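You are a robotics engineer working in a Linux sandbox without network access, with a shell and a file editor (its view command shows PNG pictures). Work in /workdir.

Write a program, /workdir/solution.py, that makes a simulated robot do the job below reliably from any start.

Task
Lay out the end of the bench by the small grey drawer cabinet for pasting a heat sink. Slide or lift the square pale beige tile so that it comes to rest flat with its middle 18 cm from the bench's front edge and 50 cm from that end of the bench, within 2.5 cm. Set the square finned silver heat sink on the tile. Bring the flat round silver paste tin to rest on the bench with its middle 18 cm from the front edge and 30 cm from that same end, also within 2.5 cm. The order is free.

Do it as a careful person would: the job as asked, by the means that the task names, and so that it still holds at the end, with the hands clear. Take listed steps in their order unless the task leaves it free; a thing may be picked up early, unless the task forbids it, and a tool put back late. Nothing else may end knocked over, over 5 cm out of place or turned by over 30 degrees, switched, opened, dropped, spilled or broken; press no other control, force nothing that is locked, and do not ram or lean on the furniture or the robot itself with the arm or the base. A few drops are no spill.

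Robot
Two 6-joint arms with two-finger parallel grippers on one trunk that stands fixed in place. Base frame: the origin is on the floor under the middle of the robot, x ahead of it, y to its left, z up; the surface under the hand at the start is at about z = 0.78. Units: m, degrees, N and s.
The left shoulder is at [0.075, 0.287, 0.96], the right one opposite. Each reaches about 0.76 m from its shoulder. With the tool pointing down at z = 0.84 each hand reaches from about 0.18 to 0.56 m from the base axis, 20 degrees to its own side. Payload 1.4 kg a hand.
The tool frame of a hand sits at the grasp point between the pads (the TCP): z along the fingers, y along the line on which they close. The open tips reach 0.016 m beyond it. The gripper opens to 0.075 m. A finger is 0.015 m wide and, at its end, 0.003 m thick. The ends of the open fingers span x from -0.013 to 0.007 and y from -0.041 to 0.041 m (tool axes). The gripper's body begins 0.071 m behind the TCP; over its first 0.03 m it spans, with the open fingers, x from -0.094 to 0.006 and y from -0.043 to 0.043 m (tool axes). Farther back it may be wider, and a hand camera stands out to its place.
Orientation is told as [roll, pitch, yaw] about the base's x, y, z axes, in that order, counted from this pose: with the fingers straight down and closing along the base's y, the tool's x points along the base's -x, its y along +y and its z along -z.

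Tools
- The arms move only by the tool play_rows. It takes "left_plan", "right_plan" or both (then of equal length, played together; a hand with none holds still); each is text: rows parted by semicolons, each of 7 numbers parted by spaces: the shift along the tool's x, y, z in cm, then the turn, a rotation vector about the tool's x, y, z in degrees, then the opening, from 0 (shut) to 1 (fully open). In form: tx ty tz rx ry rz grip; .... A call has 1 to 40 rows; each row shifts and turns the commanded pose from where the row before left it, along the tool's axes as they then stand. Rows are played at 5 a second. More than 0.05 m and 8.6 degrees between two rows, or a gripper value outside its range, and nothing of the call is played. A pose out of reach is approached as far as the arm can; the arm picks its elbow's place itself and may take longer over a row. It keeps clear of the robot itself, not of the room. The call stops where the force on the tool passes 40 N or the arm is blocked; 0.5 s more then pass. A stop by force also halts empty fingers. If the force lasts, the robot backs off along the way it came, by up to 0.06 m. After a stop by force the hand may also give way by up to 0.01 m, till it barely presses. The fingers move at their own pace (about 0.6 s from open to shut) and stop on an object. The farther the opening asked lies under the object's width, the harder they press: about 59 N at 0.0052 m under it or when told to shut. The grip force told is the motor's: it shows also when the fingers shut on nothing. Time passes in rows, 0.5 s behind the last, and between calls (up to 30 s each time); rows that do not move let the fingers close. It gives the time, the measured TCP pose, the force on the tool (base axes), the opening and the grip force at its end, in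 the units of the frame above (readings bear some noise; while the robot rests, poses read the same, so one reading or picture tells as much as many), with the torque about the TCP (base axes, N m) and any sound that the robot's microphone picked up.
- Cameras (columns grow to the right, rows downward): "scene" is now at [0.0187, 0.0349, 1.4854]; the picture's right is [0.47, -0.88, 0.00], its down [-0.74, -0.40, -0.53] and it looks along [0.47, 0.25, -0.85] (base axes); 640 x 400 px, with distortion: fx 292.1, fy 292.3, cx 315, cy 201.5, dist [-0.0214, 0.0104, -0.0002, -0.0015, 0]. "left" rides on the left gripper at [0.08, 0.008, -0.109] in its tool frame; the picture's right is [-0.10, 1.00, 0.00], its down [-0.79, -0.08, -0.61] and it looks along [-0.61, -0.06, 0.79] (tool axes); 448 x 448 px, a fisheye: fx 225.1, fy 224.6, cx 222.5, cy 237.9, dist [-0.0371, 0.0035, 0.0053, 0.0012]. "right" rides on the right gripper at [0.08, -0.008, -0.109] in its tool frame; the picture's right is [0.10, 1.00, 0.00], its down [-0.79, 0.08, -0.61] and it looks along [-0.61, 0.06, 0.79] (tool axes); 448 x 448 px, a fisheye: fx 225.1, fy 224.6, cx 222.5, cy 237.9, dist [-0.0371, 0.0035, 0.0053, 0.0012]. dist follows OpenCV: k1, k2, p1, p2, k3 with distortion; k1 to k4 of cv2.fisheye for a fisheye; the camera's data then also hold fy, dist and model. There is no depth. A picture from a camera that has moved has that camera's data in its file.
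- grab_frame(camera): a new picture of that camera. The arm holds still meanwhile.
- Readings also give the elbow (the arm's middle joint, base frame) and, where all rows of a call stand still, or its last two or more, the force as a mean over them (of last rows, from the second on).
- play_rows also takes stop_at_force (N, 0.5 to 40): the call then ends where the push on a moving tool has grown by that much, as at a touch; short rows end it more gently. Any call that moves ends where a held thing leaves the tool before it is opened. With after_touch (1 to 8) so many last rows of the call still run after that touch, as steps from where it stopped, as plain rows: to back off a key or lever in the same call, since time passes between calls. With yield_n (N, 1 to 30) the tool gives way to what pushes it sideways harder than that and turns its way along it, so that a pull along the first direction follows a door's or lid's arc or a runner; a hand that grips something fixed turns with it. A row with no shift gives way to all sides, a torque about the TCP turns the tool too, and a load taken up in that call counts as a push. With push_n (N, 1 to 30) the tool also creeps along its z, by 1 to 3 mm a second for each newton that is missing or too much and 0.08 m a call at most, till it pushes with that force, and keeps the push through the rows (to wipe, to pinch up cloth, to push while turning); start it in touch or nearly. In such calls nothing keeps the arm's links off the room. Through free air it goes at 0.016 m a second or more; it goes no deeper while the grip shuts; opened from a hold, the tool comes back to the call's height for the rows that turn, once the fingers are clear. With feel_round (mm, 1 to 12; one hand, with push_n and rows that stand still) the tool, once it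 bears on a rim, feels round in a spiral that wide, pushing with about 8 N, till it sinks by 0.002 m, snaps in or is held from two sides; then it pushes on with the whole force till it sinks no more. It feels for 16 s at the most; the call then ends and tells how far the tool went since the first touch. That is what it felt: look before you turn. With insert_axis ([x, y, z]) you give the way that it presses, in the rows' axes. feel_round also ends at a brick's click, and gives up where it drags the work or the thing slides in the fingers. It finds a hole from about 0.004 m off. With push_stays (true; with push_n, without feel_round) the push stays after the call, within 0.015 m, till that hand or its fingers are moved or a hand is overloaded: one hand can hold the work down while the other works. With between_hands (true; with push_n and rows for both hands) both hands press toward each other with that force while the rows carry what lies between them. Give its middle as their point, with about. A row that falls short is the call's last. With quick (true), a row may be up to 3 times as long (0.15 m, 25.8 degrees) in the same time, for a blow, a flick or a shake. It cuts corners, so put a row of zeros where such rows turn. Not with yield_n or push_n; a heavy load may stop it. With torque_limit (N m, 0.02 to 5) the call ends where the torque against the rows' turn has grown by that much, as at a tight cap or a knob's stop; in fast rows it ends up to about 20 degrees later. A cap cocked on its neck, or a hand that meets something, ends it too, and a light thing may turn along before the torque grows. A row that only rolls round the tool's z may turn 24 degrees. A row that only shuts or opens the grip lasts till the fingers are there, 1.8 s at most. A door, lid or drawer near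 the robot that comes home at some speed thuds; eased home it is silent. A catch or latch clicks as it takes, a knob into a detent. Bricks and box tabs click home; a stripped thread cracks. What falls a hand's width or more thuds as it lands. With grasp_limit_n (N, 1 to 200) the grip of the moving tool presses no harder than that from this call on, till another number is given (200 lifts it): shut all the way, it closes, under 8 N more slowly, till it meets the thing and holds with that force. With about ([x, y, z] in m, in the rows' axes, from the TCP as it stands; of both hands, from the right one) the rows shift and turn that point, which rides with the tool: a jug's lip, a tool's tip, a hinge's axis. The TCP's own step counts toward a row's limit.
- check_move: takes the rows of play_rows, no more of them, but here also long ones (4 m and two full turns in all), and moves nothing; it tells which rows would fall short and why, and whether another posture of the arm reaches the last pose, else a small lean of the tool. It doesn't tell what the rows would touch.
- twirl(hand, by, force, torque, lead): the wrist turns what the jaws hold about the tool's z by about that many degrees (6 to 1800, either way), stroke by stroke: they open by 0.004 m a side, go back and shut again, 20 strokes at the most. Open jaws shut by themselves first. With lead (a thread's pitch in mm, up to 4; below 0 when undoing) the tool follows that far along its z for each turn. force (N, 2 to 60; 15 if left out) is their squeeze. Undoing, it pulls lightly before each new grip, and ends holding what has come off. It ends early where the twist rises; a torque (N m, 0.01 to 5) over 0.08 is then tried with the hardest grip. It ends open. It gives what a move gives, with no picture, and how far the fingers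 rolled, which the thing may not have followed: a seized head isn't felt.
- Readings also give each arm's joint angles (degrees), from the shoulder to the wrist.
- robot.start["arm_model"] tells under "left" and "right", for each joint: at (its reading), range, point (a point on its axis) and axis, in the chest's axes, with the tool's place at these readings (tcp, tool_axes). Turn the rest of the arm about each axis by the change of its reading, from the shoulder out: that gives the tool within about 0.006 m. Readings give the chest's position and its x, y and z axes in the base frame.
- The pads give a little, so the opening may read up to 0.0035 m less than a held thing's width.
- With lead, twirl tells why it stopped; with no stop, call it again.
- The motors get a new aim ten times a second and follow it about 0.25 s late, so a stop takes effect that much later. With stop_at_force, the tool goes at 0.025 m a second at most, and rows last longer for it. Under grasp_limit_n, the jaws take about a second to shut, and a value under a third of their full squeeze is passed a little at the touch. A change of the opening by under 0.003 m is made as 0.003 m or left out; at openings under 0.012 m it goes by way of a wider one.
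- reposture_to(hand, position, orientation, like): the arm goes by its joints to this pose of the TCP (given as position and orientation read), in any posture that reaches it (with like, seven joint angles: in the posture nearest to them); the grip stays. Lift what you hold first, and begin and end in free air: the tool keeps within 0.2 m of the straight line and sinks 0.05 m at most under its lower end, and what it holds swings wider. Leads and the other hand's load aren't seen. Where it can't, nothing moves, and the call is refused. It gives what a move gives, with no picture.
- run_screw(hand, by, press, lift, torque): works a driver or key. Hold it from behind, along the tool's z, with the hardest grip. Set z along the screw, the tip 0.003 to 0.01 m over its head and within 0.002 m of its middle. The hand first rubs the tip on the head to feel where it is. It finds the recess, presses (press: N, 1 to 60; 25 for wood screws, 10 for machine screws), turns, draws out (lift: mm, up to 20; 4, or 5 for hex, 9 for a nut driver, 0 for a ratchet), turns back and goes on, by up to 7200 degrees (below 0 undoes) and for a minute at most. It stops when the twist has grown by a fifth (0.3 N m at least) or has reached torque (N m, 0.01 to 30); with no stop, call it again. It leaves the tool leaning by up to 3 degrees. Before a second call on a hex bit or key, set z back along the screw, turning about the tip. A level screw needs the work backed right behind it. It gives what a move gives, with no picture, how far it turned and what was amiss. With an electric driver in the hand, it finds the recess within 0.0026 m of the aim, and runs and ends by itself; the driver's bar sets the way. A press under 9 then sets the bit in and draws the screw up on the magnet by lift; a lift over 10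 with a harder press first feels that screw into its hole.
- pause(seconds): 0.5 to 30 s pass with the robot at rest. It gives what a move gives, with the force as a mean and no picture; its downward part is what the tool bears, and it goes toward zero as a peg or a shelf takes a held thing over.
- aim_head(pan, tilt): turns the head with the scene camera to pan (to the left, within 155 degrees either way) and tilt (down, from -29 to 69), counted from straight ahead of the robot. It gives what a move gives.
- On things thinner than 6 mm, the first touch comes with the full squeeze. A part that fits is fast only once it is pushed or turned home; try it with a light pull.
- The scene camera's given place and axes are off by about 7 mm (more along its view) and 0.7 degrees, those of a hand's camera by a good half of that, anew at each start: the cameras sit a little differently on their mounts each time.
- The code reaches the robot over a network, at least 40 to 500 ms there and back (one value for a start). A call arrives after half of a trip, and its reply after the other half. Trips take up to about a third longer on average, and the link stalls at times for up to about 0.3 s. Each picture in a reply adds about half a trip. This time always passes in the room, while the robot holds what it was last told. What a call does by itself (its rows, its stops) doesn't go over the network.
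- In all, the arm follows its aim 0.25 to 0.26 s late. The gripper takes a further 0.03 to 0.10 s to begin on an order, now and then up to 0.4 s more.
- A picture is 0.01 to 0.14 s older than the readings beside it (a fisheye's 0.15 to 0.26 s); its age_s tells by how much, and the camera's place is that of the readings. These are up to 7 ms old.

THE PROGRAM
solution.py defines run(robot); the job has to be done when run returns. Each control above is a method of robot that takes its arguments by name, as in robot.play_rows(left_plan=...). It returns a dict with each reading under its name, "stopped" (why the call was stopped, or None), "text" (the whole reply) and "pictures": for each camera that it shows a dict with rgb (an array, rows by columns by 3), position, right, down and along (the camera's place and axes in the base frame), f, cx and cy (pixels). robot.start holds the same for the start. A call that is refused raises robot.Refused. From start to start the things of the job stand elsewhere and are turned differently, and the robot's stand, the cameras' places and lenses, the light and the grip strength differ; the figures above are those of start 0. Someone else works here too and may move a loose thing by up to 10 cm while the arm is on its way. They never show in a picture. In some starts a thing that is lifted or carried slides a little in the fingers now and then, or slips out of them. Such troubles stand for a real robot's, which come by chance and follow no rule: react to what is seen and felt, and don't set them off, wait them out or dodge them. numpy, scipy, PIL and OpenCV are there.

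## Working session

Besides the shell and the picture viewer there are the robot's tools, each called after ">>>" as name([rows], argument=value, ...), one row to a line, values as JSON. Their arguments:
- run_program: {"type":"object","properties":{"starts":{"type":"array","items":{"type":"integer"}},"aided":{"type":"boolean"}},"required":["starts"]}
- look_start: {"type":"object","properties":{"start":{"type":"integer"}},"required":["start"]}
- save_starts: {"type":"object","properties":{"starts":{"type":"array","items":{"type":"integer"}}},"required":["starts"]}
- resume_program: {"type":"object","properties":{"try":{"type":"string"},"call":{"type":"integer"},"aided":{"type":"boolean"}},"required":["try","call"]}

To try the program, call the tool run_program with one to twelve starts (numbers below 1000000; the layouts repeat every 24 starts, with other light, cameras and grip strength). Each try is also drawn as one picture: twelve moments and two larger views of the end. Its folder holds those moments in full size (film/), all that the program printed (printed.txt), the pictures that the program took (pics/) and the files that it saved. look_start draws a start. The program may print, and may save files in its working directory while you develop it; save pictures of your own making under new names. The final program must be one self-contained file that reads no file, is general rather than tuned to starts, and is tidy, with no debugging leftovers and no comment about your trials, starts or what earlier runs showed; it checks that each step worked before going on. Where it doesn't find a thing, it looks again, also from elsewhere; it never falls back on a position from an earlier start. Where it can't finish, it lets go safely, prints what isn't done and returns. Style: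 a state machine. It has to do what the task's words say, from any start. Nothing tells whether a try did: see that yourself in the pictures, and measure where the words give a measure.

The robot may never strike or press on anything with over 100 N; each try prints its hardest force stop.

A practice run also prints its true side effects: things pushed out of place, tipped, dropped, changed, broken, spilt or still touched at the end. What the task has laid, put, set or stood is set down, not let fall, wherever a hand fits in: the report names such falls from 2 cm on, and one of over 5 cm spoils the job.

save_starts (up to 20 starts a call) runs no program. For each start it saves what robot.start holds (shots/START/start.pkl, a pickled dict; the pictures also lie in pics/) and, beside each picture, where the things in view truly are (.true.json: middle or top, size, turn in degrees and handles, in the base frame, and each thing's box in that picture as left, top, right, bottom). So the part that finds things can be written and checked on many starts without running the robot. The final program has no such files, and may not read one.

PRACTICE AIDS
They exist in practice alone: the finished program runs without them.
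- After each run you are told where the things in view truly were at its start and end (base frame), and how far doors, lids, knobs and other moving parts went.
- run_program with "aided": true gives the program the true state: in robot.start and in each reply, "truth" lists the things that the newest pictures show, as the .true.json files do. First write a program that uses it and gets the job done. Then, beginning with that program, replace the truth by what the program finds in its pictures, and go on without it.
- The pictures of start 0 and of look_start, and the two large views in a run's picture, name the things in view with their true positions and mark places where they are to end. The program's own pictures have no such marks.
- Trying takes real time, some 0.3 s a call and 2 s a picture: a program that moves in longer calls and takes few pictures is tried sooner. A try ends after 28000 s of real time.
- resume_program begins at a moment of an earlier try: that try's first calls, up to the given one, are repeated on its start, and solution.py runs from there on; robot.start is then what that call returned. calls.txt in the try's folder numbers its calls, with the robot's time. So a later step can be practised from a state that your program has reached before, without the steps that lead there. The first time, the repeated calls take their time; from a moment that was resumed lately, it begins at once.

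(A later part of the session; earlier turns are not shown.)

>>> run_program(starts=[24,25,26,27,28,29,30,31], aided=true)

```text
start 24: the program ran to its end; ended at 39 s after 32 calls; force stops 1, the hardest at 41 N; side effects: none; picture: runs/007_start24/film.png
truly, at the start (base frame, m): ceramic tile middle [0.49, -0.008, 0.784], turned -57.0 degrees; repair bench middle [0.934, -1.06, 0.39], turned 180.0 degrees; spare heat sink middle [0.527, 0.193, 0.791], turned 118.0 degrees; thermal paste tin middle [0.622, 0.111, 0.789], turned 130.0 degrees; second left small parts cabinet drawer middle [0.655, 0.22, 0.955], slid to 0.0 (shut 0.0, open 0.125); job card middle [0.625, -0.11, 0.78], turned -99.0 degrees; top left small parts cabinet drawer middle [0.655, 0.22, 1.028], slid to 0.0 (shut 0.0, open 0.125); third left small parts cabinet drawer middle [0.655, 0.22, 0.882], slid to 0.0 (shut 0.0, open 0.125); grey block battery middle [0.605, -0.288, 0.803], turned -172.0 degrees; bottom left small parts cabinet drawer middle [0.655, 0.22, 0.809], slid to 0.0 (shut 0.0, open 0.125); button board middle [0.68, -0.22, 0.786], turned -163.0 degrees
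truly, at the end (base frame, m): ceramic tile middle [0.49, -0.008, 0.784], turned -57.0 degrees; repair bench middle [0.934, -1.06, 0.39], turned 180.0 degrees; spare heat sink middle [0.527, 0.193, 0.791], turned 118.0 degrees; thermal paste tin middle [0.622, 0.111, 0.789], turned 130.0 degrees; job card middle [0.625, -0.11, 0.78], turned -99.0 degrees; grey block battery middle [0.605, -0.288, 0.803], turned -172.0 degrees; button board middle [0.68, -0.22, 0.786], turned -163.0 degrees; spare capacitor middle [0.66, 0.181, 0.872], turned 171.0 degrees; ink pad middle [0.74, -0.12, 0.785], turned -167.0 degrees; third left small parts cabinet drawer middle [0.655, 0.22, 0.882], slid to 0.0 (shut 0.0, open 0.125); second left small parts cabinet drawer middle [0.655, 0.22, 0.955], slid to 0.0 (shut 0.0, open 0.125); spare capacitor middle [0.66, 0.222, 0.872], turned 24.0 degrees; bottom left small parts cabinet drawer middle [0.655, 0.22, 0.809], slid to 0.0 (shut 0.0, open 0.125); green block battery middle [0.705, -0.295, 0.803], turned -155.0 degrees; top left small parts cabinet drawer middle [0.655, 0.22, 1.028], slid to 0.0 (shut 0.0, open 0.125); purple block battery middle [0.668, -0.338, 0.803], turned 142.0 degrees
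truly, parts that move: second left small parts cabinet drawer slides from 0 (shut) to 125 (open) mm: 0 at the start, 0 to 0 on the way, 0 at the end; top left small parts cabinet drawer slides from 0 (shut) to 125 (open) mm: 0 at the start, 0 to 0 on the way, 0 at the end; third left small parts cabinet drawer slides from 0 (shut) to 125 (open) mm: 0 at the start, 0 to 0 on the way, 0 at the end; bottom left small parts cabinet drawer slides from 0 (shut) to 125 (open) mm: 0 at the start, 0 to 0 on the way, 0 at the end; third second small parts cabinet drawer slides from 0 (shut) to 125 (open) mm: 0 at the start, 0 to 0 on the way, 0 at the end; second second small parts cabinet drawer slides from 0 (shut) to 125 (open) mm: 0 at the start, 0 to 0 on the way, 0 at the end; bottom second small parts cabinet drawer slides from 0 (shut) to 125 (open) mm: 0 at the start, 0 to 0 on the way, 0 at the end; top second small parts cabinet drawer slides from 0 (shut) to 125 (open) mm: 0 at the start, 0 to 0 on the way, 0 at the end

start 25: the program ran to its end; ended at 35 s after 32 calls; force stops 0; side effects: none; picture: runs/007_start25/film.png
truly, at the start (base frame, m): ceramic tile middle [0.342, -0.006, 0.784], turned 139.0 degrees; repair bench middle [0.884, -1.06, 0.39], turned 180.0 degrees; spare heat sink middle [0.415, 0.141, 0.791], turned 122.0 degrees; thermal paste tin middle [0.475, 0.046, 0.789], turned -55.0 degrees; grey block battery middle [0.555, -0.288, 0.803], turned -172.0 degrees; job card middle [0.575, -0.11, 0.78], turned -99.0 degrees; second left small parts cabinet drawer middle [0.605, 0.22, 0.955], slid to 0.0 (shut 0.0, open 0.125); top left small parts cabinet drawer middle [0.605, 0.22, 1.028], slid to 0.0 (shut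 0.0, open 0.125); spare capacitor middle [0.61, 0.181, 0.872], turned 171.0 degrees; third left small parts cabinet drawer middle [0.605, 0.22, 0.882], slid to 0.0 (shut 0.0, open 0.125); button board middle [0.63, -0.22, 0.786], turned -163.0 degrees; purple block battery middle [0.618, -0.338, 0.803], turned 142.0 degrees; bottom left small parts cabinet drawer middle [0.605, 0.22, 0.809], slid to 0.0 (shut 0.0, open 0.125); green block battery middle [0.655, -0.295, 0.803], turned -155.0 degrees; paste spreader middle [0.6, -0.42, 0.784], turned 156.0 degrees; ink pad middle [0.69, -0.12, 0.785], turned -167.0 degrees
truly, at the end (base frame, m): ceramic tile middle [0.342, -0.006, 0.784], turned 139.0 degrees; repair bench middle [0.884, -1.06, 0.39], turned 180.0 degrees; spare heat sink middle [0.415, 0.141, 0.791], turned 122.0 degrees; thermal paste tin middle [0.475, 0.046, 0.789], turned -55.0 degrees; job card middle [0.575, -0.11, 0.78], turned -99.0 degrees; grey block battery middle [0.555, -0.288, 0.803], turned -172.0 degrees; button board middle [0.63, -0.22, 0.786], turned -163.0 degrees; third left small parts cabinet drawer middle [0.605, 0.22, 0.882], slid to 0.0 (shut 0.0, open 0.125); second left small parts cabinet drawer middle [0.605, 0.22, 0.955], slid to 0.0 (shut 0.0, open 0.125); ink pad middle [0.69, -0.12, 0.785], turned -167.0 degrees; bottom left small parts cabinet drawer middle [0.605, 0.22, 0.809], slid to 0.0 (shut 0.0, open 0.125); top left small parts cabinet drawer middle [0.605, 0.22, 1.028], slid to 0.0 (shut 0.0, open 0.125); purple block battery middle [0.618, -0.338, 0.803], turned 142.0 degrees; green block battery middle [0.655, -0.295, 0.803], turned -155.0 degrees
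truly, parts that move: second left small parts cabinet drawer slides from 0 (shut) to 125 (open) mm: 0 at the start, 0 to 0 on the way, 0 at the end; top left small parts cabinet drawer slides from 0 (shut) to 125 (open) mm: 0 at the start, 0 to 0 on the way, 0 at the end; third left small parts cabinet drawer slides from 0 (shut) to 125 (open) mm: 0 at the start, 0 to 0 on the way, 0 at the end; bottom left small parts cabinet drawer slides from 0 (shut) to 125 (open) mm: 0 at the start, 0 to 0 on the way, 0 at the end; third second small parts cabinet drawer slides from 0 (shut) to 125 (open) mm: 0 at the start, 0 to 0 on the way, 0 at the end; bottom second small parts cabinet drawer slides from 0 (shut) to 125 (open) mm: 0 at the start, 0 to 0 on the way, 0 at the end; second second small parts cabinet drawer slides from 0 (shut) to 125 (open) mm: 0 at the start, 0 to 0 on the way, 0 at the end; top second small parts cabinet drawer slides from 0 (shut) to 125 (open) mm: 0 at the start, 0 to 0 on the way, 0 at the end

start 26: the program ran to its end; ended at 40 s after 32 calls; force stops 0; side effects: none; picture: runs/007_start26/film.png
truly, at the start (base frame, m): ceramic tile middle [0.405, 0.049, 0.784], turned -117.0 degrees; repair bench middle [0.934, -1.01, 0.39], turned 180.0 degrees; spare heat sink middle [0.54, 0.194, 0.791], turned -116.0 degrees; thermal paste tin middle [0.575, 0.101, 0.789], turned -106.0 degrees; top left small parts cabinet drawer middle [0.655, 0.27, 1.028], slid to 0.0 (shut 0.0, open 0.125); second left small parts cabinet drawer middle [0.655, 0.27, 0.955], slid to 0.0 (shut 0.0, open 0.125); job card middle [0.625, -0.06, 0.78], turned -99.0 degrees; third left small parts cabinet drawer middle [0.655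, 0.27, 0.882], slid to 0.0 (shut 0.0, open 0.125); grey block battery middle [0.605, -0.238, 0.803], turned -172.0 degrees; bottom left small parts cabinet drawer middle [0.655, 0.27, 0.809], slid to 0.0 (shut 0.0, open 0.125)
truly, at the end (base frame, m): ceramic tile middle [0.412, -0.043, 0.784], turned -114.0 degrees; repair bench middle [0.934, -1.01, 0.39], turned 180.0 degrees; spare heat sink middle [0.54, 0.194, 0.791], turned -116.0 degrees; thermal paste tin middle [0.575, 0.101, 0.789], turned -106.0 degrees; job card middle [0.625, -0.06, 0.78], turned -99.0 degrees; grey block battery middle [0.605, -0.238, 0.803], turned -172.0 degrees; button board middle [0.68, -0.17, 0.786], turned -163.0 degrees; third left small parts cabinet drawer middle [0.655, 0.27, 0.882], slid to 0.0 (shut 0.0, open 0.125); ink pad middle [0.74, -0.07, 0.785], turned -167.0 degrees; second left small parts cabinet drawer middle [0.655, 0.27, 0.955], slid to 0.0 (shut 0.0, open 0.125); bottom left small parts cabinet drawer middle [0.655, 0.27, 0.809], slid to 0.0 (shut 0.0, open 0.125); top left small parts cabinet drawer middle [0.655, 0.27, 1.028], slid to 0.0 (shut 0.0, open 0.125); green block battery middle [0.705, -0.245, 0.803], turned -155.0 degrees; purple block battery middle [0.668, -0.288, 0.803], turned 142.0 degrees
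truly, parts that move: top left small parts cabinet drawer slides from 0 (shut) to 125 (open) mm: 0 at the start, 0 to 0 on the way, 0 at the end; second left small parts cabinet drawer slides from 0 (shut) to 125 (open) mm: 0 at the start, 0 to 0 on the way, 0 at the end; third left small parts cabinet drawer slides from 0 (shut) to 125 (open) mm: 0 at the start, 0 to 0 on the way, 0 at the end; bottom left small parts cabinet drawer slides from 0 (shut) to 125 (open) mm: 0 at the start, 0 to 0 on the way, 0 at the end; third second small parts cabinet drawer slides from 0 (shut) to 125 (open) mm: 0 at the start, 0 to 0 on the way, 0 at the end; second second small parts cabinet drawer slides from 0 (shut) to 125 (open) mm: 0 at the start, 0 to 0 on the way, 0 at the end; bottom second small parts cabinet drawer slides from 0 (shut) to 125 (open) mm: 0 at the start, 0 to 0 on the way, 0 at the end; top second small parts cabinet drawer slides from 0 (shut) to 125 (open) mm: 0 at the start, 0 to 0 on the way, 0 at the end

start 27: the program ran to its end; ended at 37 s after 32 calls; force stops 0; side effects: none; picture: runs/007_start27/film.png
truly, at the start (base frame, m): ceramic tile middle [0.333, 0.068, 0.784], turned 138.0 degrees; repair bench middle [0.884, -1.01, 0.39], turned -180.0 degrees; spare heat sink middle [0.439, 0.304, 0.791], turned -25.0 degrees; thermal paste tin middle [0.454, 0.177, 0.789], turned -54.0 degrees; top left small parts cabinet drawer middle [0.605, 0.27, 1.028], slid to 0.0 (shut 0.0, open 0.125); second left small parts cabinet drawer middle [0.605, 0.27, 0.955], slid to 0.0 (shut 0.0, open 0.125); job card middle [0.575, -0.06, 0.78], turned -99.0 degrees; third left small parts cabinet drawer middle [0.605,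 0.27, 0.882], slid to 0.0 (shut 0.0, open 0.125); grey block battery middle [0.555, -0.238, 0.803], turned -172.0 degrees; bottom left small parts cabinet drawer middle [0.605, 0.27, 0.809], slid to 0.0 (shut 0.0, open 0.125); button board middle [0.63, -0.17, 0.786], turned -163.0 degrees; top second small parts cabinet drawer middle [0.702, 0.27, 1.028], slid to 0.0 (shut 0.0, open 0.125); second second small parts cabinet drawer middle [0.702, 0.27, 0.955], slid to 0.0 (shut 0.0, open 0.125); purple block battery middle [0.618, -0.288, 0.803], turned 142.0 degrees; green block battery middle [0.655, -0.245, 0.803], turned -155.0 degrees; ink pad middle [0.69, -0.07, 0.785], turned -167.0 degrees
truly, at the end (base frame, m): ceramic tile middle [0.333, 0.068, 0.784], turned 138.0 degrees; repair bench middle [0.884, -1.01, 0.39], turned -180.0 degrees; spare heat sink middle [0.439, 0.304, 0.791], turned -25.0 degrees; thermal paste tin middle [0.454, 0.177, 0.789], turned -54.0 degrees; job card middle [0.575, -0.06, 0.78], turned -99.0 degrees; third left small parts cabinet drawer middle [0.605, 0.27, 0.882], slid to 0.0 (shut 0.0, open 0.125); second left small parts cabinet drawer middle [0.605, 0.27, 0.955], slid to 0.0 (shut 0.0, open 0.125); grey block battery middle [0.555, -0.238, 0.803], turned -172.0 degrees; top left small parts cabinet drawer middle [0.605, 0.27, 1.028], slid to 0.0 (shut 0.0, open 0.125); bottom left small parts cabinet drawer middle [0.605, 0.27, 0.809], slid to 0.0 (shut 0.0, open 0.125); button board middle [0.63, -0.17, 0.786], turned -163.0 degrees; ink pad middle [0.69, -0.07, 0.785], turned -167.0 degrees
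truly, parts that move: top left small parts cabinet drawer slides from 0 (shut) to 125 (open) mm: 0 at the start, 0 to 0 on the way, 0 at the end; second left small parts cabinet drawer slides from 0 (shut) to 125 (open) mm: 0 at the start, 0 to 0 on the way, 0 at the end; third left small parts cabinet drawer slides from 0 (shut) to 125 (open) mm: 0 at the start, 0 to 0 on the way, 0 at the end; bottom left small parts cabinet drawer slides from 0 (shut) to 125 (open) mm: 0 at the start, 0 to 0 on the way, 0 at the end; top second small parts cabinet drawer slides from 0 (shut) to 125 (open) mm: 0 at the start, 0 to 0 on the way, 0 at the end; second second small parts cabinet drawer slides from 0 (shut) to 125 (open) mm: 0 at the start, 0 to 0 on the way, 0 at the end; third second small parts cabinet drawer slides from 0 (shut) to 125 (open) mm: 0 at the start, 0 to 0 on the way, 0 at the end; bottom second small parts cabinet drawer slides from 0 (shut) to 125 (open) mm: 0 at the start, 0 to 0 on the way, 0 at the end

start 28: the program ran to its end; ended at 38 s after 32 calls; force stops 0; side effects: none; picture: runs/007_start28/film.png
truly, at the start (base frame, m): ceramic tile middle [0.477, -0.046, 0.784], turned 53.0 degrees; repair bench middle [0.934, -1.01, 0.39], turned 180.0 degrees; spare heat sink middle [0.556, 0.277, 0.791], turned 91.0 degrees; thermal paste tin middle [0.518, 0.13, 0.789], turned -142.0 degrees; second left small parts cabinet drawer middle [0.655, 0.27, 0.955], slid to 0.0 (shut 0.0, open 0.125); spare capacitor middle [0.66, 0.231, 0.872], turned 171.0 degrees; top left small parts cabinet drawer middle [0.655, 0.27, 1.028], slid to 0.0 (shut 0.0, open 0.125); third left small parts cabinet drawer middle [0.655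, 0.27, 0.882], slid to 0.0 (shut 0.0, open 0.125); bottom left small parts cabinet drawer middle [0.655, 0.27, 0.809], slid to 0.0 (shut 0.0, open 0.125); second second small parts cabinet drawer middle [0.752, 0.27, 0.955], slid to 0.0 (shut 0.0, open 0.125); job card middle [0.625, -0.06, 0.78], turned -99.0 degrees; top second small parts cabinet drawer middle [0.752, 0.27, 1.028], slid to 0.0 (shut 0.0, open 0.125); third second small parts cabinet drawer middle [0.752, 0.27, 0.882], slid to 0.0 (shut 0.0, open 0.125); bottom second small parts cabinet drawer middle [0.752, 0.27, 0.809], slid to 0.0 (shut 0.0, open 0.125); grey block battery middle [0.605, -0.238, 0.803], turned -172.0 degrees
truly, at the end (base frame, m): ceramic tile middle [0.477, -0.046, 0.784], turned 53.0 degrees; repair bench middle [0.934, -1.01, 0.39], turned 180.0 degrees; spare heat sink middle [0.556, 0.277, 0.791], turned 91.0 degrees; thermal paste tin middle [0.518, 0.13, 0.789], turned -142.0 degrees; job card middle [0.625, -0.06, 0.78], turned -99.0 degrees; grey block battery middle [0.605, -0.238, 0.803], turned -172.0 degrees; button board middle [0.68, -0.17, 0.786], turned -163.0 degrees; ink pad middle [0.74, -0.07, 0.785], turned -167.0 degrees; purple block battery middle [0.668, -0.288, 0.803], turned 142.0 degrees; green block battery middle [0.705, -0.245, 0.803], turned -155.0 degrees; paste spreader middle [0.65, -0.37, 0.784], turned 156.0 degrees; third left small parts cabinet drawer middle [0.655, 0.27, 0.882], slid to 0.0 (shut 0.0, open 0.125); second left small parts cabinet drawer middle [0.655, 0.27, 0.955], slid to 0.0 (shut 0.0, open 0.125); test key middle [0.818, -0.222, 0.806], slid to -0.0 (shut 0.0, open 0.002); bottom left small parts cabinet drawer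 middle [0.655, 0.27, 0.809], slid to 0.0 (shut 0.0, open 0.125); top left small parts cabinet drawer middle [0.655, 0.27, 1.028], slid to 0.0 (shut 0.0, open 0.125)
truly, parts that move: second left small parts cabinet drawer slides from 0 (shut) to 125 (open) mm: 0 at the start, 0 to 0 on the way, 0 at the end; top left small parts cabinet drawer slides from 0 (shut) to 125 (open) mm: 0 at the start, 0 to 0 on the way, 0 at the end; third left small parts cabinet drawer slides from 0 (shut) to 125 (open) mm: 0 at the start, 0 to 0 on the way, 0 at the end; bottom left small parts cabinet drawer slides from 0 (shut) to 125 (open) mm: 0 at the start, 0 to 0 on the way, 0 at the end; second second small parts cabinet drawer slides from 0 (shut) to 125 (open) mm: 0 at the start, 0 to 0 on the way, 0 at the end; top second small parts cabinet drawer slides from 0 (shut) to 125 (open) mm: 0 at the start, 0 to 0 on the way, 0 at the end; third second small parts cabinet drawer slides from 0 (shut) to 125 (open) mm: 0 at the start, 0 to 0 on the way, 0 at the end; bottom second small parts cabinet drawer slides from 0 (shut) to 125 (open) mm: 0 at the start, 0 to 0 on the way, 0 at the end

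start 29: the program ran to its end; ended at 49 s after 32 calls; force stops 0; side effects: none; picture: runs/007_start29/film.png
truly, at the start (base frame, m): ceramic tile middle [0.346, 0.067, 0.784], turned 26.0 degrees; repair bench middle [0.884, -1.01, 0.39], turned 180.0 degrees; spare heat sink middle [0.493, 0.281, 0.791], turned -70.0 degrees; thermal paste tin middle [0.475, 0.166, 0.789], turned 19.0 degrees; second left small parts cabinet drawer middle [0.605, 0.27, 0.955], slid to 0.0 (shut 0.0, open 0.125); top left small parts cabinet drawer middle [0.605, 0.27, 1.028], slid to 0.0 (shut 0.0, open 0.125); third left small parts cabinet drawer middle [0.605, 0.27, 0.882], slid to 0.0 (shut 0.0, open 0.125); bottom left small parts cabinet drawer middle [0.605, 0.27, 0.809], slid to 0.0 (shut 0.0, open 0.125); job card middle [0.575, -0.06, 0.78], turned -99.0 degrees; grey block battery middle [0.555, -0.238, 0.803], turned -172.0 degrees; second second small parts cabinet drawer middle [0.702, 0.27, 0.955], slid to 0.0 (shut 0.0, open 0.125); top second small parts cabinet drawer middle [0.702, 0.27, 1.028], slid to 0.0 (shut 0.0, open 0.125); third second small parts cabinet drawer middle [0.702, 0.27, 0.882], slid to 0.0 (shut 0.0, open 0.125); bottom second small parts cabinet drawer middle [0.702, 0.27, 0.809], slid to 0.0 (shut 0.0, open 0.125); button board middle [0.63, -0.17, 0.786], turned -163.0 degrees
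truly, at the end (base frame, m): ceramic tile middle [0.346, 0.067, 0.784], turned 26.0 degrees; repair bench middle [0.884, -1.01, 0.39], turned 180.0 degrees; spare heat sink middle [0.493, 0.281, 0.791], turned -70.0 degrees; thermal paste tin middle [0.475, 0.166, 0.789], turned 19.0 degrees; job card middle [0.575, -0.06, 0.78], turned -99.0 degrees; grey block battery middle [0.555, -0.238, 0.803], turned -172.0 degrees; third left small parts cabinet drawer middle [0.605, 0.27, 0.882], slid to 0.0 (shut 0.0, open 0.125); second left small parts cabinet drawer middle [0.605, 0.27, 0.955], slid to 0.0 (shut 0.0, open 0.125); bottom left small parts cabinet drawer middle [0.605, 0.27, 0.809], slid to 0.0 (shut 0.0, open 0.125); button board middle [0.63, -0.17, 0.786], turned -163.0 degrees; top left small parts cabinet drawer middle [0.605, 0.27, 1.028], slid to 0.0 (shut 0.0, open 0.125); ink pad middle [0.69, -0.07, 0.785], turned -167.0 degrees; green block battery middle [0.655, -0.245, 0.803], turned -155.0 degrees; purple block battery middle [0.618, -0.288, 0.803], turned 142.0 degrees
truly, parts that move: second left small parts cabinet drawer slides from 0 (shut) to 125 (open) mm: 0 at the start, 0 to 0 on the way, 0 at the end; top left small parts cabinet drawer slides from 0 (shut) to 125 (open) mm: 0 at the start, 0 to 0 on the way, 0 at the end; third left small parts cabinet drawer slides from 0 (shut) to 125 (open) mm: 0 at the start, 0 to 0 on the way, 0 at the end; bottom left small parts cabinet drawer slides from 0 (shut) to 125 (open) mm: 0 at the start, 0 to 0 on the way, 0 at the end; second second small parts cabinet drawer slides from 0 (shut) to 125 (open) mm: 0 at the start, 0 to 0 on the way, 0 at the end; top second small parts cabinet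 drawer slides from 0 (shut) to 125 (open) mm: 0 at the start, 0 to 0 on the way, 0 at the end; third second small parts cabinet drawer slides from 0 (shut) to 125 (open) mm: 0 at the start, 0 to 0 on the way, 0 at the end; bottom second small parts cabinet drawer slides from 0 (shut) to 125 (open) mm: 0 at the start, 0 to 0 on the way, 0 at the end

start 30: the program ran to its end; ended at 40 s after 32 calls; force stops 0; side effects: none; picture: runs/007_start30/film.png
truly, at the start (base frame, m): ceramic tile middle [0.291, -0.044, 0.784], turned -76.0 degrees; repair bench middle [0.884, -1.06, 0.39], turned 180.0 degrees; spare heat sink middle [0.501, 0.207, 0.791], turned -98.0 degrees; thermal paste tin middle [0.542, 0.03, 0.789], turned 9.0 degrees; second left small parts cabinet drawer middle [0.605, 0.22, 0.955], slid to 0.0 (shut 0.0, open 0.125); top left small parts cabinet drawer middle [0.605, 0.22, 1.028], slid to 0.0 (shut 0.0, open 0.125); third left small parts cabinet drawer middle [0.605, 0.22, 0.882], slid to 0.0 (shut 0.0, open 0.125); bottom left small parts cabinet drawer middle [0.605, 0.22, 0.809], slid to 0.0 (shut 0.0, open 0.125); job card middle [0.575, -0.11, 0.78], turned -99.0 degrees; grey block battery middle [0.555, -0.288, 0.803], turned -172.0 degrees; button board middle [0.63, -0.22, 0.786], turned -163.0 degrees; second second small parts cabinet drawer middle [0.702, 0.22, 0.955], slid to 0.0 (shut 0.0, open 0.125); top second small parts cabinet drawer middle [0.702, 0.22, 1.028], slid to 0.0 (shut 0.0, open 0.125); third second small parts cabinet drawer middle [0.702, 0.22, 0.882], slid to 0.0 (shut 0.0, open 0.125); purple block battery middle [0.618, -0.338, 0.803], turned 142.0 degrees; bottom second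 small parts cabinet drawer middle [0.702, 0.22, 0.809], slid to 0.0 (shut 0.0, open 0.125)
truly, at the end (base frame, m): ceramic tile middle [0.291, -0.044, 0.784], turned -76.0 degrees; repair bench middle [0.884, -1.06, 0.39], turned 180.0 degrees; spare heat sink middle [0.501, 0.207, 0.791], turned -98.0 degrees; thermal paste tin middle [0.542, 0.03, 0.789], turned 9.0 degrees; job card middle [0.575, -0.11, 0.78], turned -99.0 degrees; grey block battery middle [0.555, -0.288, 0.803], turned -172.0 degrees; top left small parts cabinet drawer middle [0.605, 0.22, 1.028], slid to 0.0 (shut 0.0, open 0.125); button board middle [0.63, -0.22, 0.786], turned -163.0 degrees; second left small parts cabinet drawer middle [0.605, 0.22, 0.955], slid to 0.0 (shut 0.0, open 0.125); third left small parts cabinet drawer middle [0.605, 0.22, 0.882], slid to 0.0 (shut 0.0, open 0.125); ink pad middle [0.69, -0.12, 0.785], turned -167.0 degrees
truly, parts that move: second left small parts cabinet drawer slides from 0 (shut) to 125 (open) mm: 0 at the start, 0 to 0 on the way, 0 at the end; top left small parts cabinet drawer slides from 0 (shut) to 125 (open) mm: 0 at the start, 0 to 0 on the way, 0 at the end; third left small parts cabinet drawer slides from 0 (shut) to 125 (open) mm: 0 at the start, 0 to 0 on the way, 0 at the end; bottom left small parts cabinet drawer slides from 0 (shut) to 125 (open) mm: 0 at the start, 0 to 0 on the way, 0 at the end; second second small parts cabinet drawer slides from 0 (shut) to 125 (open) mm: 0 at the start, 0 to 0 on the way, 0 at the end; top second small parts cabinet drawer slides from 0 (shut) to 125 (open) mm: 0 at the start, 0 to 0 on the way, 0 at the end; third second small parts cabinet drawer slides from 0 (shut)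 to 125 (open) mm: 0 at the start, 0 to 0 on the way, 0 at the end; bottom second small parts cabinet drawer slides from 0 (shut) to 125 (open) mm: 0 at the start, 0 to 0 on the way, 0 at the end

start 31: the program ran to its end; ended at 35 s after 32 calls; force stops 0; side effects: none; picture: runs/007_start31/film.png
truly, at the start (base frame, m): ceramic tile middle [0.407, 0.058, 0.784], turned 60.0 degrees; repair bench middle [0.884, -1.06, 0.39], turned 180.0 degrees; spare heat sink middle [0.485, 0.196, 0.791], turned -25.0 degrees; thermal paste tin middle [0.532, 0.043, 0.789], turned 78.0 degrees; second left small parts cabinet drawer middle [0.605, 0.22, 0.955], slid to 0.0 (shut 0.0, open 0.125); top left small parts cabinet drawer middle [0.605, 0.22, 1.028], slid to 0.0 (shut 0.0, open 0.125); third left small parts cabinet drawer middle [0.605, 0.22, 0.882], slid to 0.0 (shut 0.0, open 0.125); bottom left small parts cabinet drawer middle [0.605, 0.22, 0.809], slid to 0.0 (shut 0.0, open 0.125); job card middle [0.575, -0.11, 0.78], turned -99.0 degrees; second second small parts cabinet drawer middle [0.702, 0.22, 0.955], slid to 0.0 (shut 0.0, open 0.125); grey block battery middle [0.555, -0.288, 0.803], turned -172.0 degrees; top second small parts cabinet drawer middle [0.702, 0.22, 1.028], slid to 0.0 (shut 0.0, open 0.125); third second small parts cabinet drawer middle [0.702, 0.22, 0.882], slid to 0.0 (shut 0.0, open 0.125); bottom second small parts cabinet drawer middle [0.702, 0.22, 0.809], slid to 0.0 (shut 0.0, open 0.125); button board middle [0.63, -0.22, 0.786], turned -163.0 degrees; purple block battery middle [0.618, -0.338, 0.803], turned 142.0 degrees
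truly, at the end (base frame, m): ceramic tile middle [0.407, 0.058, 0.784], turned 60.0 degrees; repair bench middle [0.884, -1.06, 0.39], turned 180.0 degrees; spare heat sink middle [0.485, 0.196, 0.791], turned -25.0 degrees; thermal paste tin middle [0.532, 0.043, 0.789], turned 78.0 degrees; job card middle [0.575, -0.11, 0.78], turned -99.0 degrees; third left small parts cabinet drawer middle [0.605, 0.22, 0.882], slid to 0.0 (shut 0.0, open 0.125); second left small parts cabinet drawer middle [0.605, 0.22, 0.955], slid to 0.0 (shut 0.0, open 0.125); bottom left small parts cabinet drawer middle [0.605, 0.22, 0.809], slid to 0.0 (shut 0.0, open 0.125); top left small parts cabinet drawer middle [0.605, 0.22, 1.028], slid to 0.0 (shut 0.0, open 0.125); ink pad middle [0.69, -0.12, 0.785], turned -167.0 degrees; grey block battery middle [0.555, -0.288, 0.803], turned -172.0 degrees; button board middle [0.63, -0.22, 0.786], turned -163.0 degrees; third second small parts cabinet drawer middle [0.702, 0.22, 0.882], slid to 0.0 (shut 0.0, open 0.125); second second small parts cabinet drawer middle [0.702, 0.22, 0.955], slid to 0.0 (shut 0.0, open 0.125); bottom second small parts cabinet drawer middle [0.702, 0.22, 0.809], slid to 0.0 (shut 0.0, open 0.125); top second small parts cabinet drawer middle [0.702, 0.22, 1.028], slid to 0.0 (shut 0.0, open 0.125)
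truly, parts that move: second left small parts cabinet drawer slides from 0 (shut) to 125 (open) mm: 0 at the start, 0 to 0 on the way, 0 at the end; top left small parts cabinet drawer slides from 0 (shut) to 125 (open) mm: 0 at the start, 0 to 0 on the way, 0 at the end; third left small parts cabinet drawer slides from 0 (shut) to 125 (open) mm: 0 at the start, 0 to 0 on the way, 0 at the end; bottom left small parts cabinet drawer slides from 0 (shut) to 125 (open) mm: 0 at the start, 0 to 0 on the way, 0 at the end; second second small parts cabinet drawer slides from 0 (shut) to 125 (open) mm: 0 at the start, 0 to 0 on the way, 0 at the end; top second small parts cabinet drawer slides from 0 (shut) to 125 (open) mm: 0 at the start, 0 to 0 on the way, 0 at the end; third second small parts cabinet drawer slides from 0 (shut) to 125 (open) mm: 0 at the start, 0 to 0 on the way, 0 at the end; bottom second small parts cabinet drawer slides from 0 (shut) to 125 (open) mm: 0 at the start, 0 to 0 on the way, 0 at the end
```

```bash
cd /workdir; cat > dev/cam.py <<'E'
import numpy as np, cv2, pickle
from scipy.spatial.transform import Rotation as Rot
class Cam:
    def __init__(s,p):
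        s.p=np.array(p['position'],float); R=np.array([p['right'],p['down'],p['along']],float).T
        s.R=Rot.from_matrix(R).as_matrix(); s.f=np.array([p['f'],p['fy']]); s.c=np.array([p['cx'],p['cy']]); s.d=np.array(p['dist'],float); s.fish=p['model']=='fisheye'; s.rgb=p.get('rgb')
    def proj(s,P):
        q=(np.asarray(P,float)-s.p)@s.R
        if s.fish:
            r=np.hypot(q[...,0],q[...,1])+1e-12; t=np.arctan2(r,q[...,2]); t2=t*t
            k=t*(1+t2*(s.d[0]+t2*(s.d[1]+t2*(s.d[2]+t2*s.d[3]))))/r
            return q[...,:2]*k[...,None]*s.f+s.c
        x=q[...,0]/q[...,2];y=q[...,1]/q[...,2];r2=x*x+y*y;k1,k2,p1,p2,k3=s.d
        k=1+r2*(k1+r2*(k2+r2*k3))
        return np.stack([x*k+2*p1*x*y+p2*(r2+2*x*x),y*k+p1*(r2+2*y*y)+2*p2*x*y],-1)*s.f+s.c
    def ray(s,uv):
        uv=np.asarray(uv,float).reshape(-1,1,2); K=np.array([[s.f[0],0,s.c[0]],[0,s.f[1],s.c[1]],[0,0,1]])
        n=(cv2.fisheye.undistortPoints(uv,K,s.d) if s.fish else cv2.undistortPoints(uv,K,s.d)).reshape(-1,2)
        v=np.c_[n,np.ones(len(n))]@s.R.T
        return v/np.linalg.norm(v,axis=1,keepdims=True)
    def onz(s,uv,z):
        v=s.ray(uv); return s.p+v*((z-s.p[2])/v[:,2])[:,None]
    def top(s,x0,x1,y0,y1,z,res):
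        X,Y=np.meshgrid(np.arange(x1,x0,-res),np.arange(y1,y0,-res),indexing='ij')
        uv=s.proj(np.stack([X,Y,np.full_like(X,z)],-1)).astype(np.float32)
        return cv2.remap(s.rgb,uv[...,0],uv[...,1],cv2.INTER_CUBIC)
N={'tile':'ceramic tile','sink':'spare heat sink','tin':'thermal paste tin','card':'job card','bench':'repair bench'}
def tr(r):
    T={t['name']:t for t in r['truth']}; return {k:T[n] for k,n in N.items() if n in T}
E
python3 - <<'E'
import sys; sys.path.insert(0,'/workdir/dev')
from cam import *
st,log=pickle.load(open('/workdir/runs/007_start24/log.pkl','rb'))
for i,(t,r) in enumerate(log):
    if r.get('stopped'): print(i,t,r['stopped'],r['left_position'],r['left_orientation'],r['left_wrist_force'],r['right_position'],r['right_wrist_force'], [x[0] for x in log[i-2:i+3]])
ims=[]
for s in range(24,32):
    st,log=pickle.load(open(f'/workdir/runs/007_start{s}/log.pkl','rb'))
    r=[r for t,r in log if t=='scene'][0]
    c=Cam(r['pictures']['scene']); T=tr(r); fx=T['bench']['centre'][0]-0.644; ey=T['bench']['centre'][1]+1.37
    ims.append(c.top(fx-0.06,fx+0.44,ey-0.64,ey+0.06,0.78,0.0015))
    print(s,c.f,c.c,c.d,c.p)
h=min(i.shape[0] for i in ims);w=min(i.shape[1] for i in ims);ims=[i[:h,:w] for i in ims]
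cv2.imwrite('/workdir/v/a.png',np.vstack([np.hstack(ims[:4]),np.hstack(ims[4:])])[...,::-1])
E
```

```text
21  stopped in row 3 (left hand): the force on the tool passed its limit at 41 N (the readings are from after the stop); the commanded pose is now the measured one [0.5333, 0.1456, 0.8831] [4.0, -26.7, -9.0] [0.0, -1.0, 0.2] [0.2188, -0.3997, 1.0194] [-0.3, 0.7, 0.0] ['', 'tin', '', 'tin', 'scene2']
24 [252.3 252.5] [315.  201.5] [-0.0214  0.0104 -0.0002 -0.0015  0.    ] [0.0244 0.0062 1.4824]
25 [316.9 317.2] [315.  201.5] [-0.0214  0.0104 -0.0002 -0.0015  0.    ] [0.0245 0.0061 1.4825]
26 [318.2 318.5] [315.  201.5] [-0.0214  0.0104 -0.0002 -0.0015  0.    ] [0.0245 0.0062 1.4825]
27 [329.5 329.8] [315.  201.5] [-0.0214  0.0104 -0.0002 -0.0015  0.    ] [0.0245 0.0062 1.4825]
28 [330.3 330.6] [315.  201.5] [-0.0214  0.0104 -0.0002 -0.0015  0.    ] [0.0244 0.0062 1.4825]
29 [327.  327.3] [315.  201.5] [-0.0214  0.0104 -0.0002 -0.0015  0.    ] [0.0245 0.0062 1.4825]
30 [293.3 293.6] [315.  201.5] [-0.0214  0.0104 -0.0002 -0.0015  0.    ] [0.0245 0.0062 1.4826]
31 [262.1 262.3] [315.  201.5] [-0.0214  0.0104 -0.0002 -0.0015  0.    ] [0.0245 0.0061 1.4826]
```

View /workdir/v/a.png

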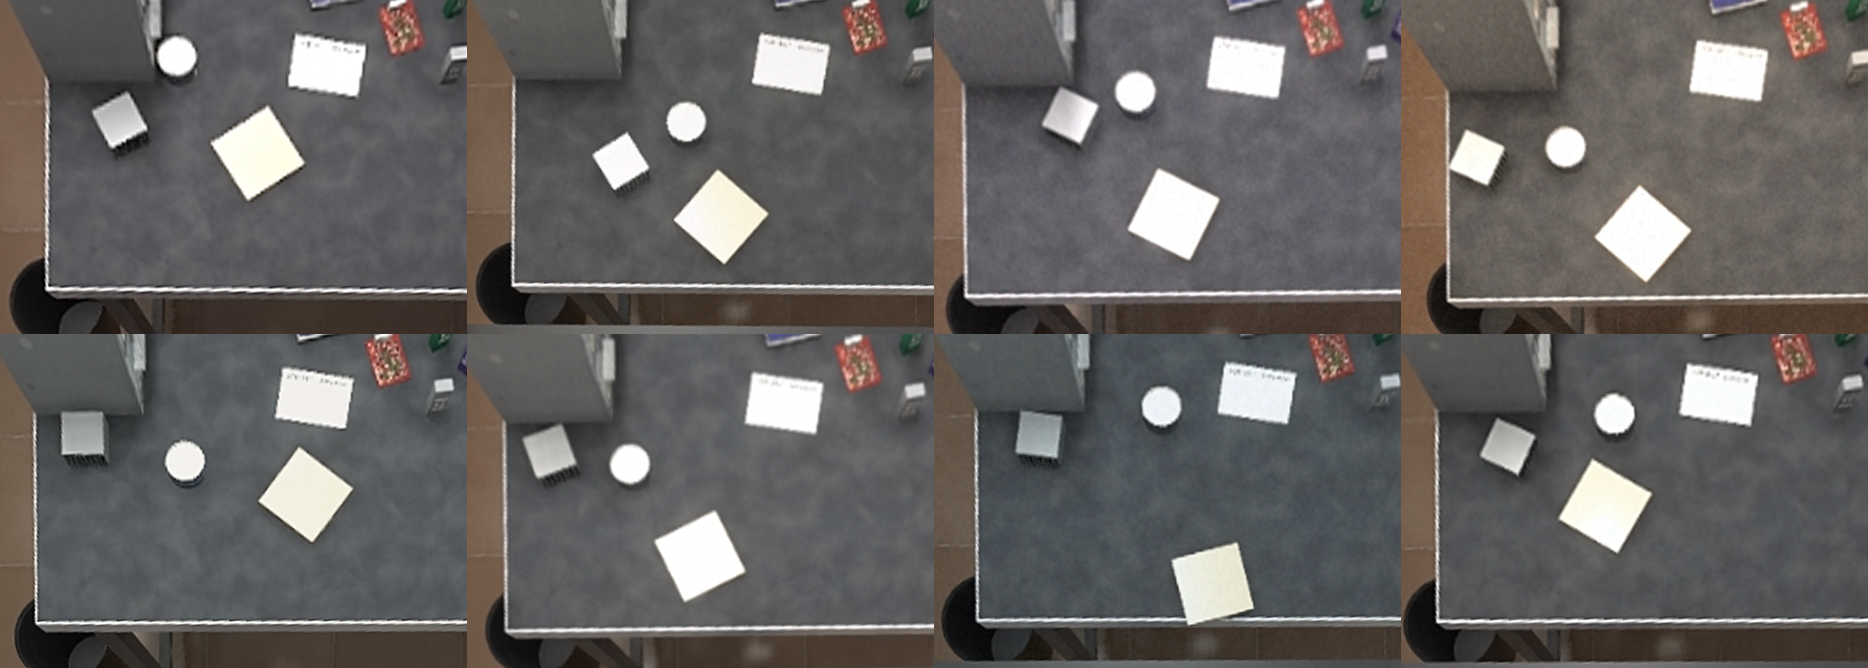

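```bash
cd /workdir; python3 - <<'E'
import sys; sys.path.insert(0,'/workdir/dev')
from cam import *
rows=[]
for k in ('sink','tin'):
    ims=[]
    for s in range(24,32):
        st,log=pickle.load(open(f'/workdir/runs/007_start{s}/log.pkl','rb'))
        r=[r for t,r in log if t==k][1]
        c=Cam(r['pictures']['left']); T=tr(r)
        im=c.rgb.copy()
        if k in T:
            t=T[k]; a=np.radians(t['yaw']); h=t['size'][0]/2
            if k=='sink': P=np.array([[1,1],[1,-1],[-1,-1],[-1,1]])*h@np.array([[np.cos(a),np.sin(a)],[-np.sin(a),np.cos(a)]])
            else: b=np.linspace(0,6.28,8,endpoint=False); P=np.c_[np.cos(b),np.sin(b)]*h
            P=np.c_[P+t['centre'][:2],np.full(len(P),t['foot_top_z'][1])]
            for u in c.proj(P): cv2.circle(im,tuple(np.round(u).astype(int)),1,(255,0,0),-1)
        ims.append(cv2.resize(im[110:340,80:380],None,fx=1.55,fy=1.55,interpolation=cv2.INTER_CUBIC))
        if k=='sink': print(s,c.f,c.c)
    rows+= [np.hstack(ims[:4]),np.hstack(ims[4:])]
cv2.imwrite('/workdir/v/a.png',np.vstack(rows)[...,::-1])
E
```

```text
24 [225.1 224.6] [222.5 237.9]
25 [225.1 224.6] [222.5 237.9]
26 [225.1 224.6] [222.5 237.9]
27 [225.1 224.6] [222.5 237.9]
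28 [225.1 224.6] [222.5 237.9]
29 [225.1 224.6] [222.5 237.9]
30 [225.1 224.6] [222.5 237.9]
31 [225.1 224.6] [222.5 237.9]
```

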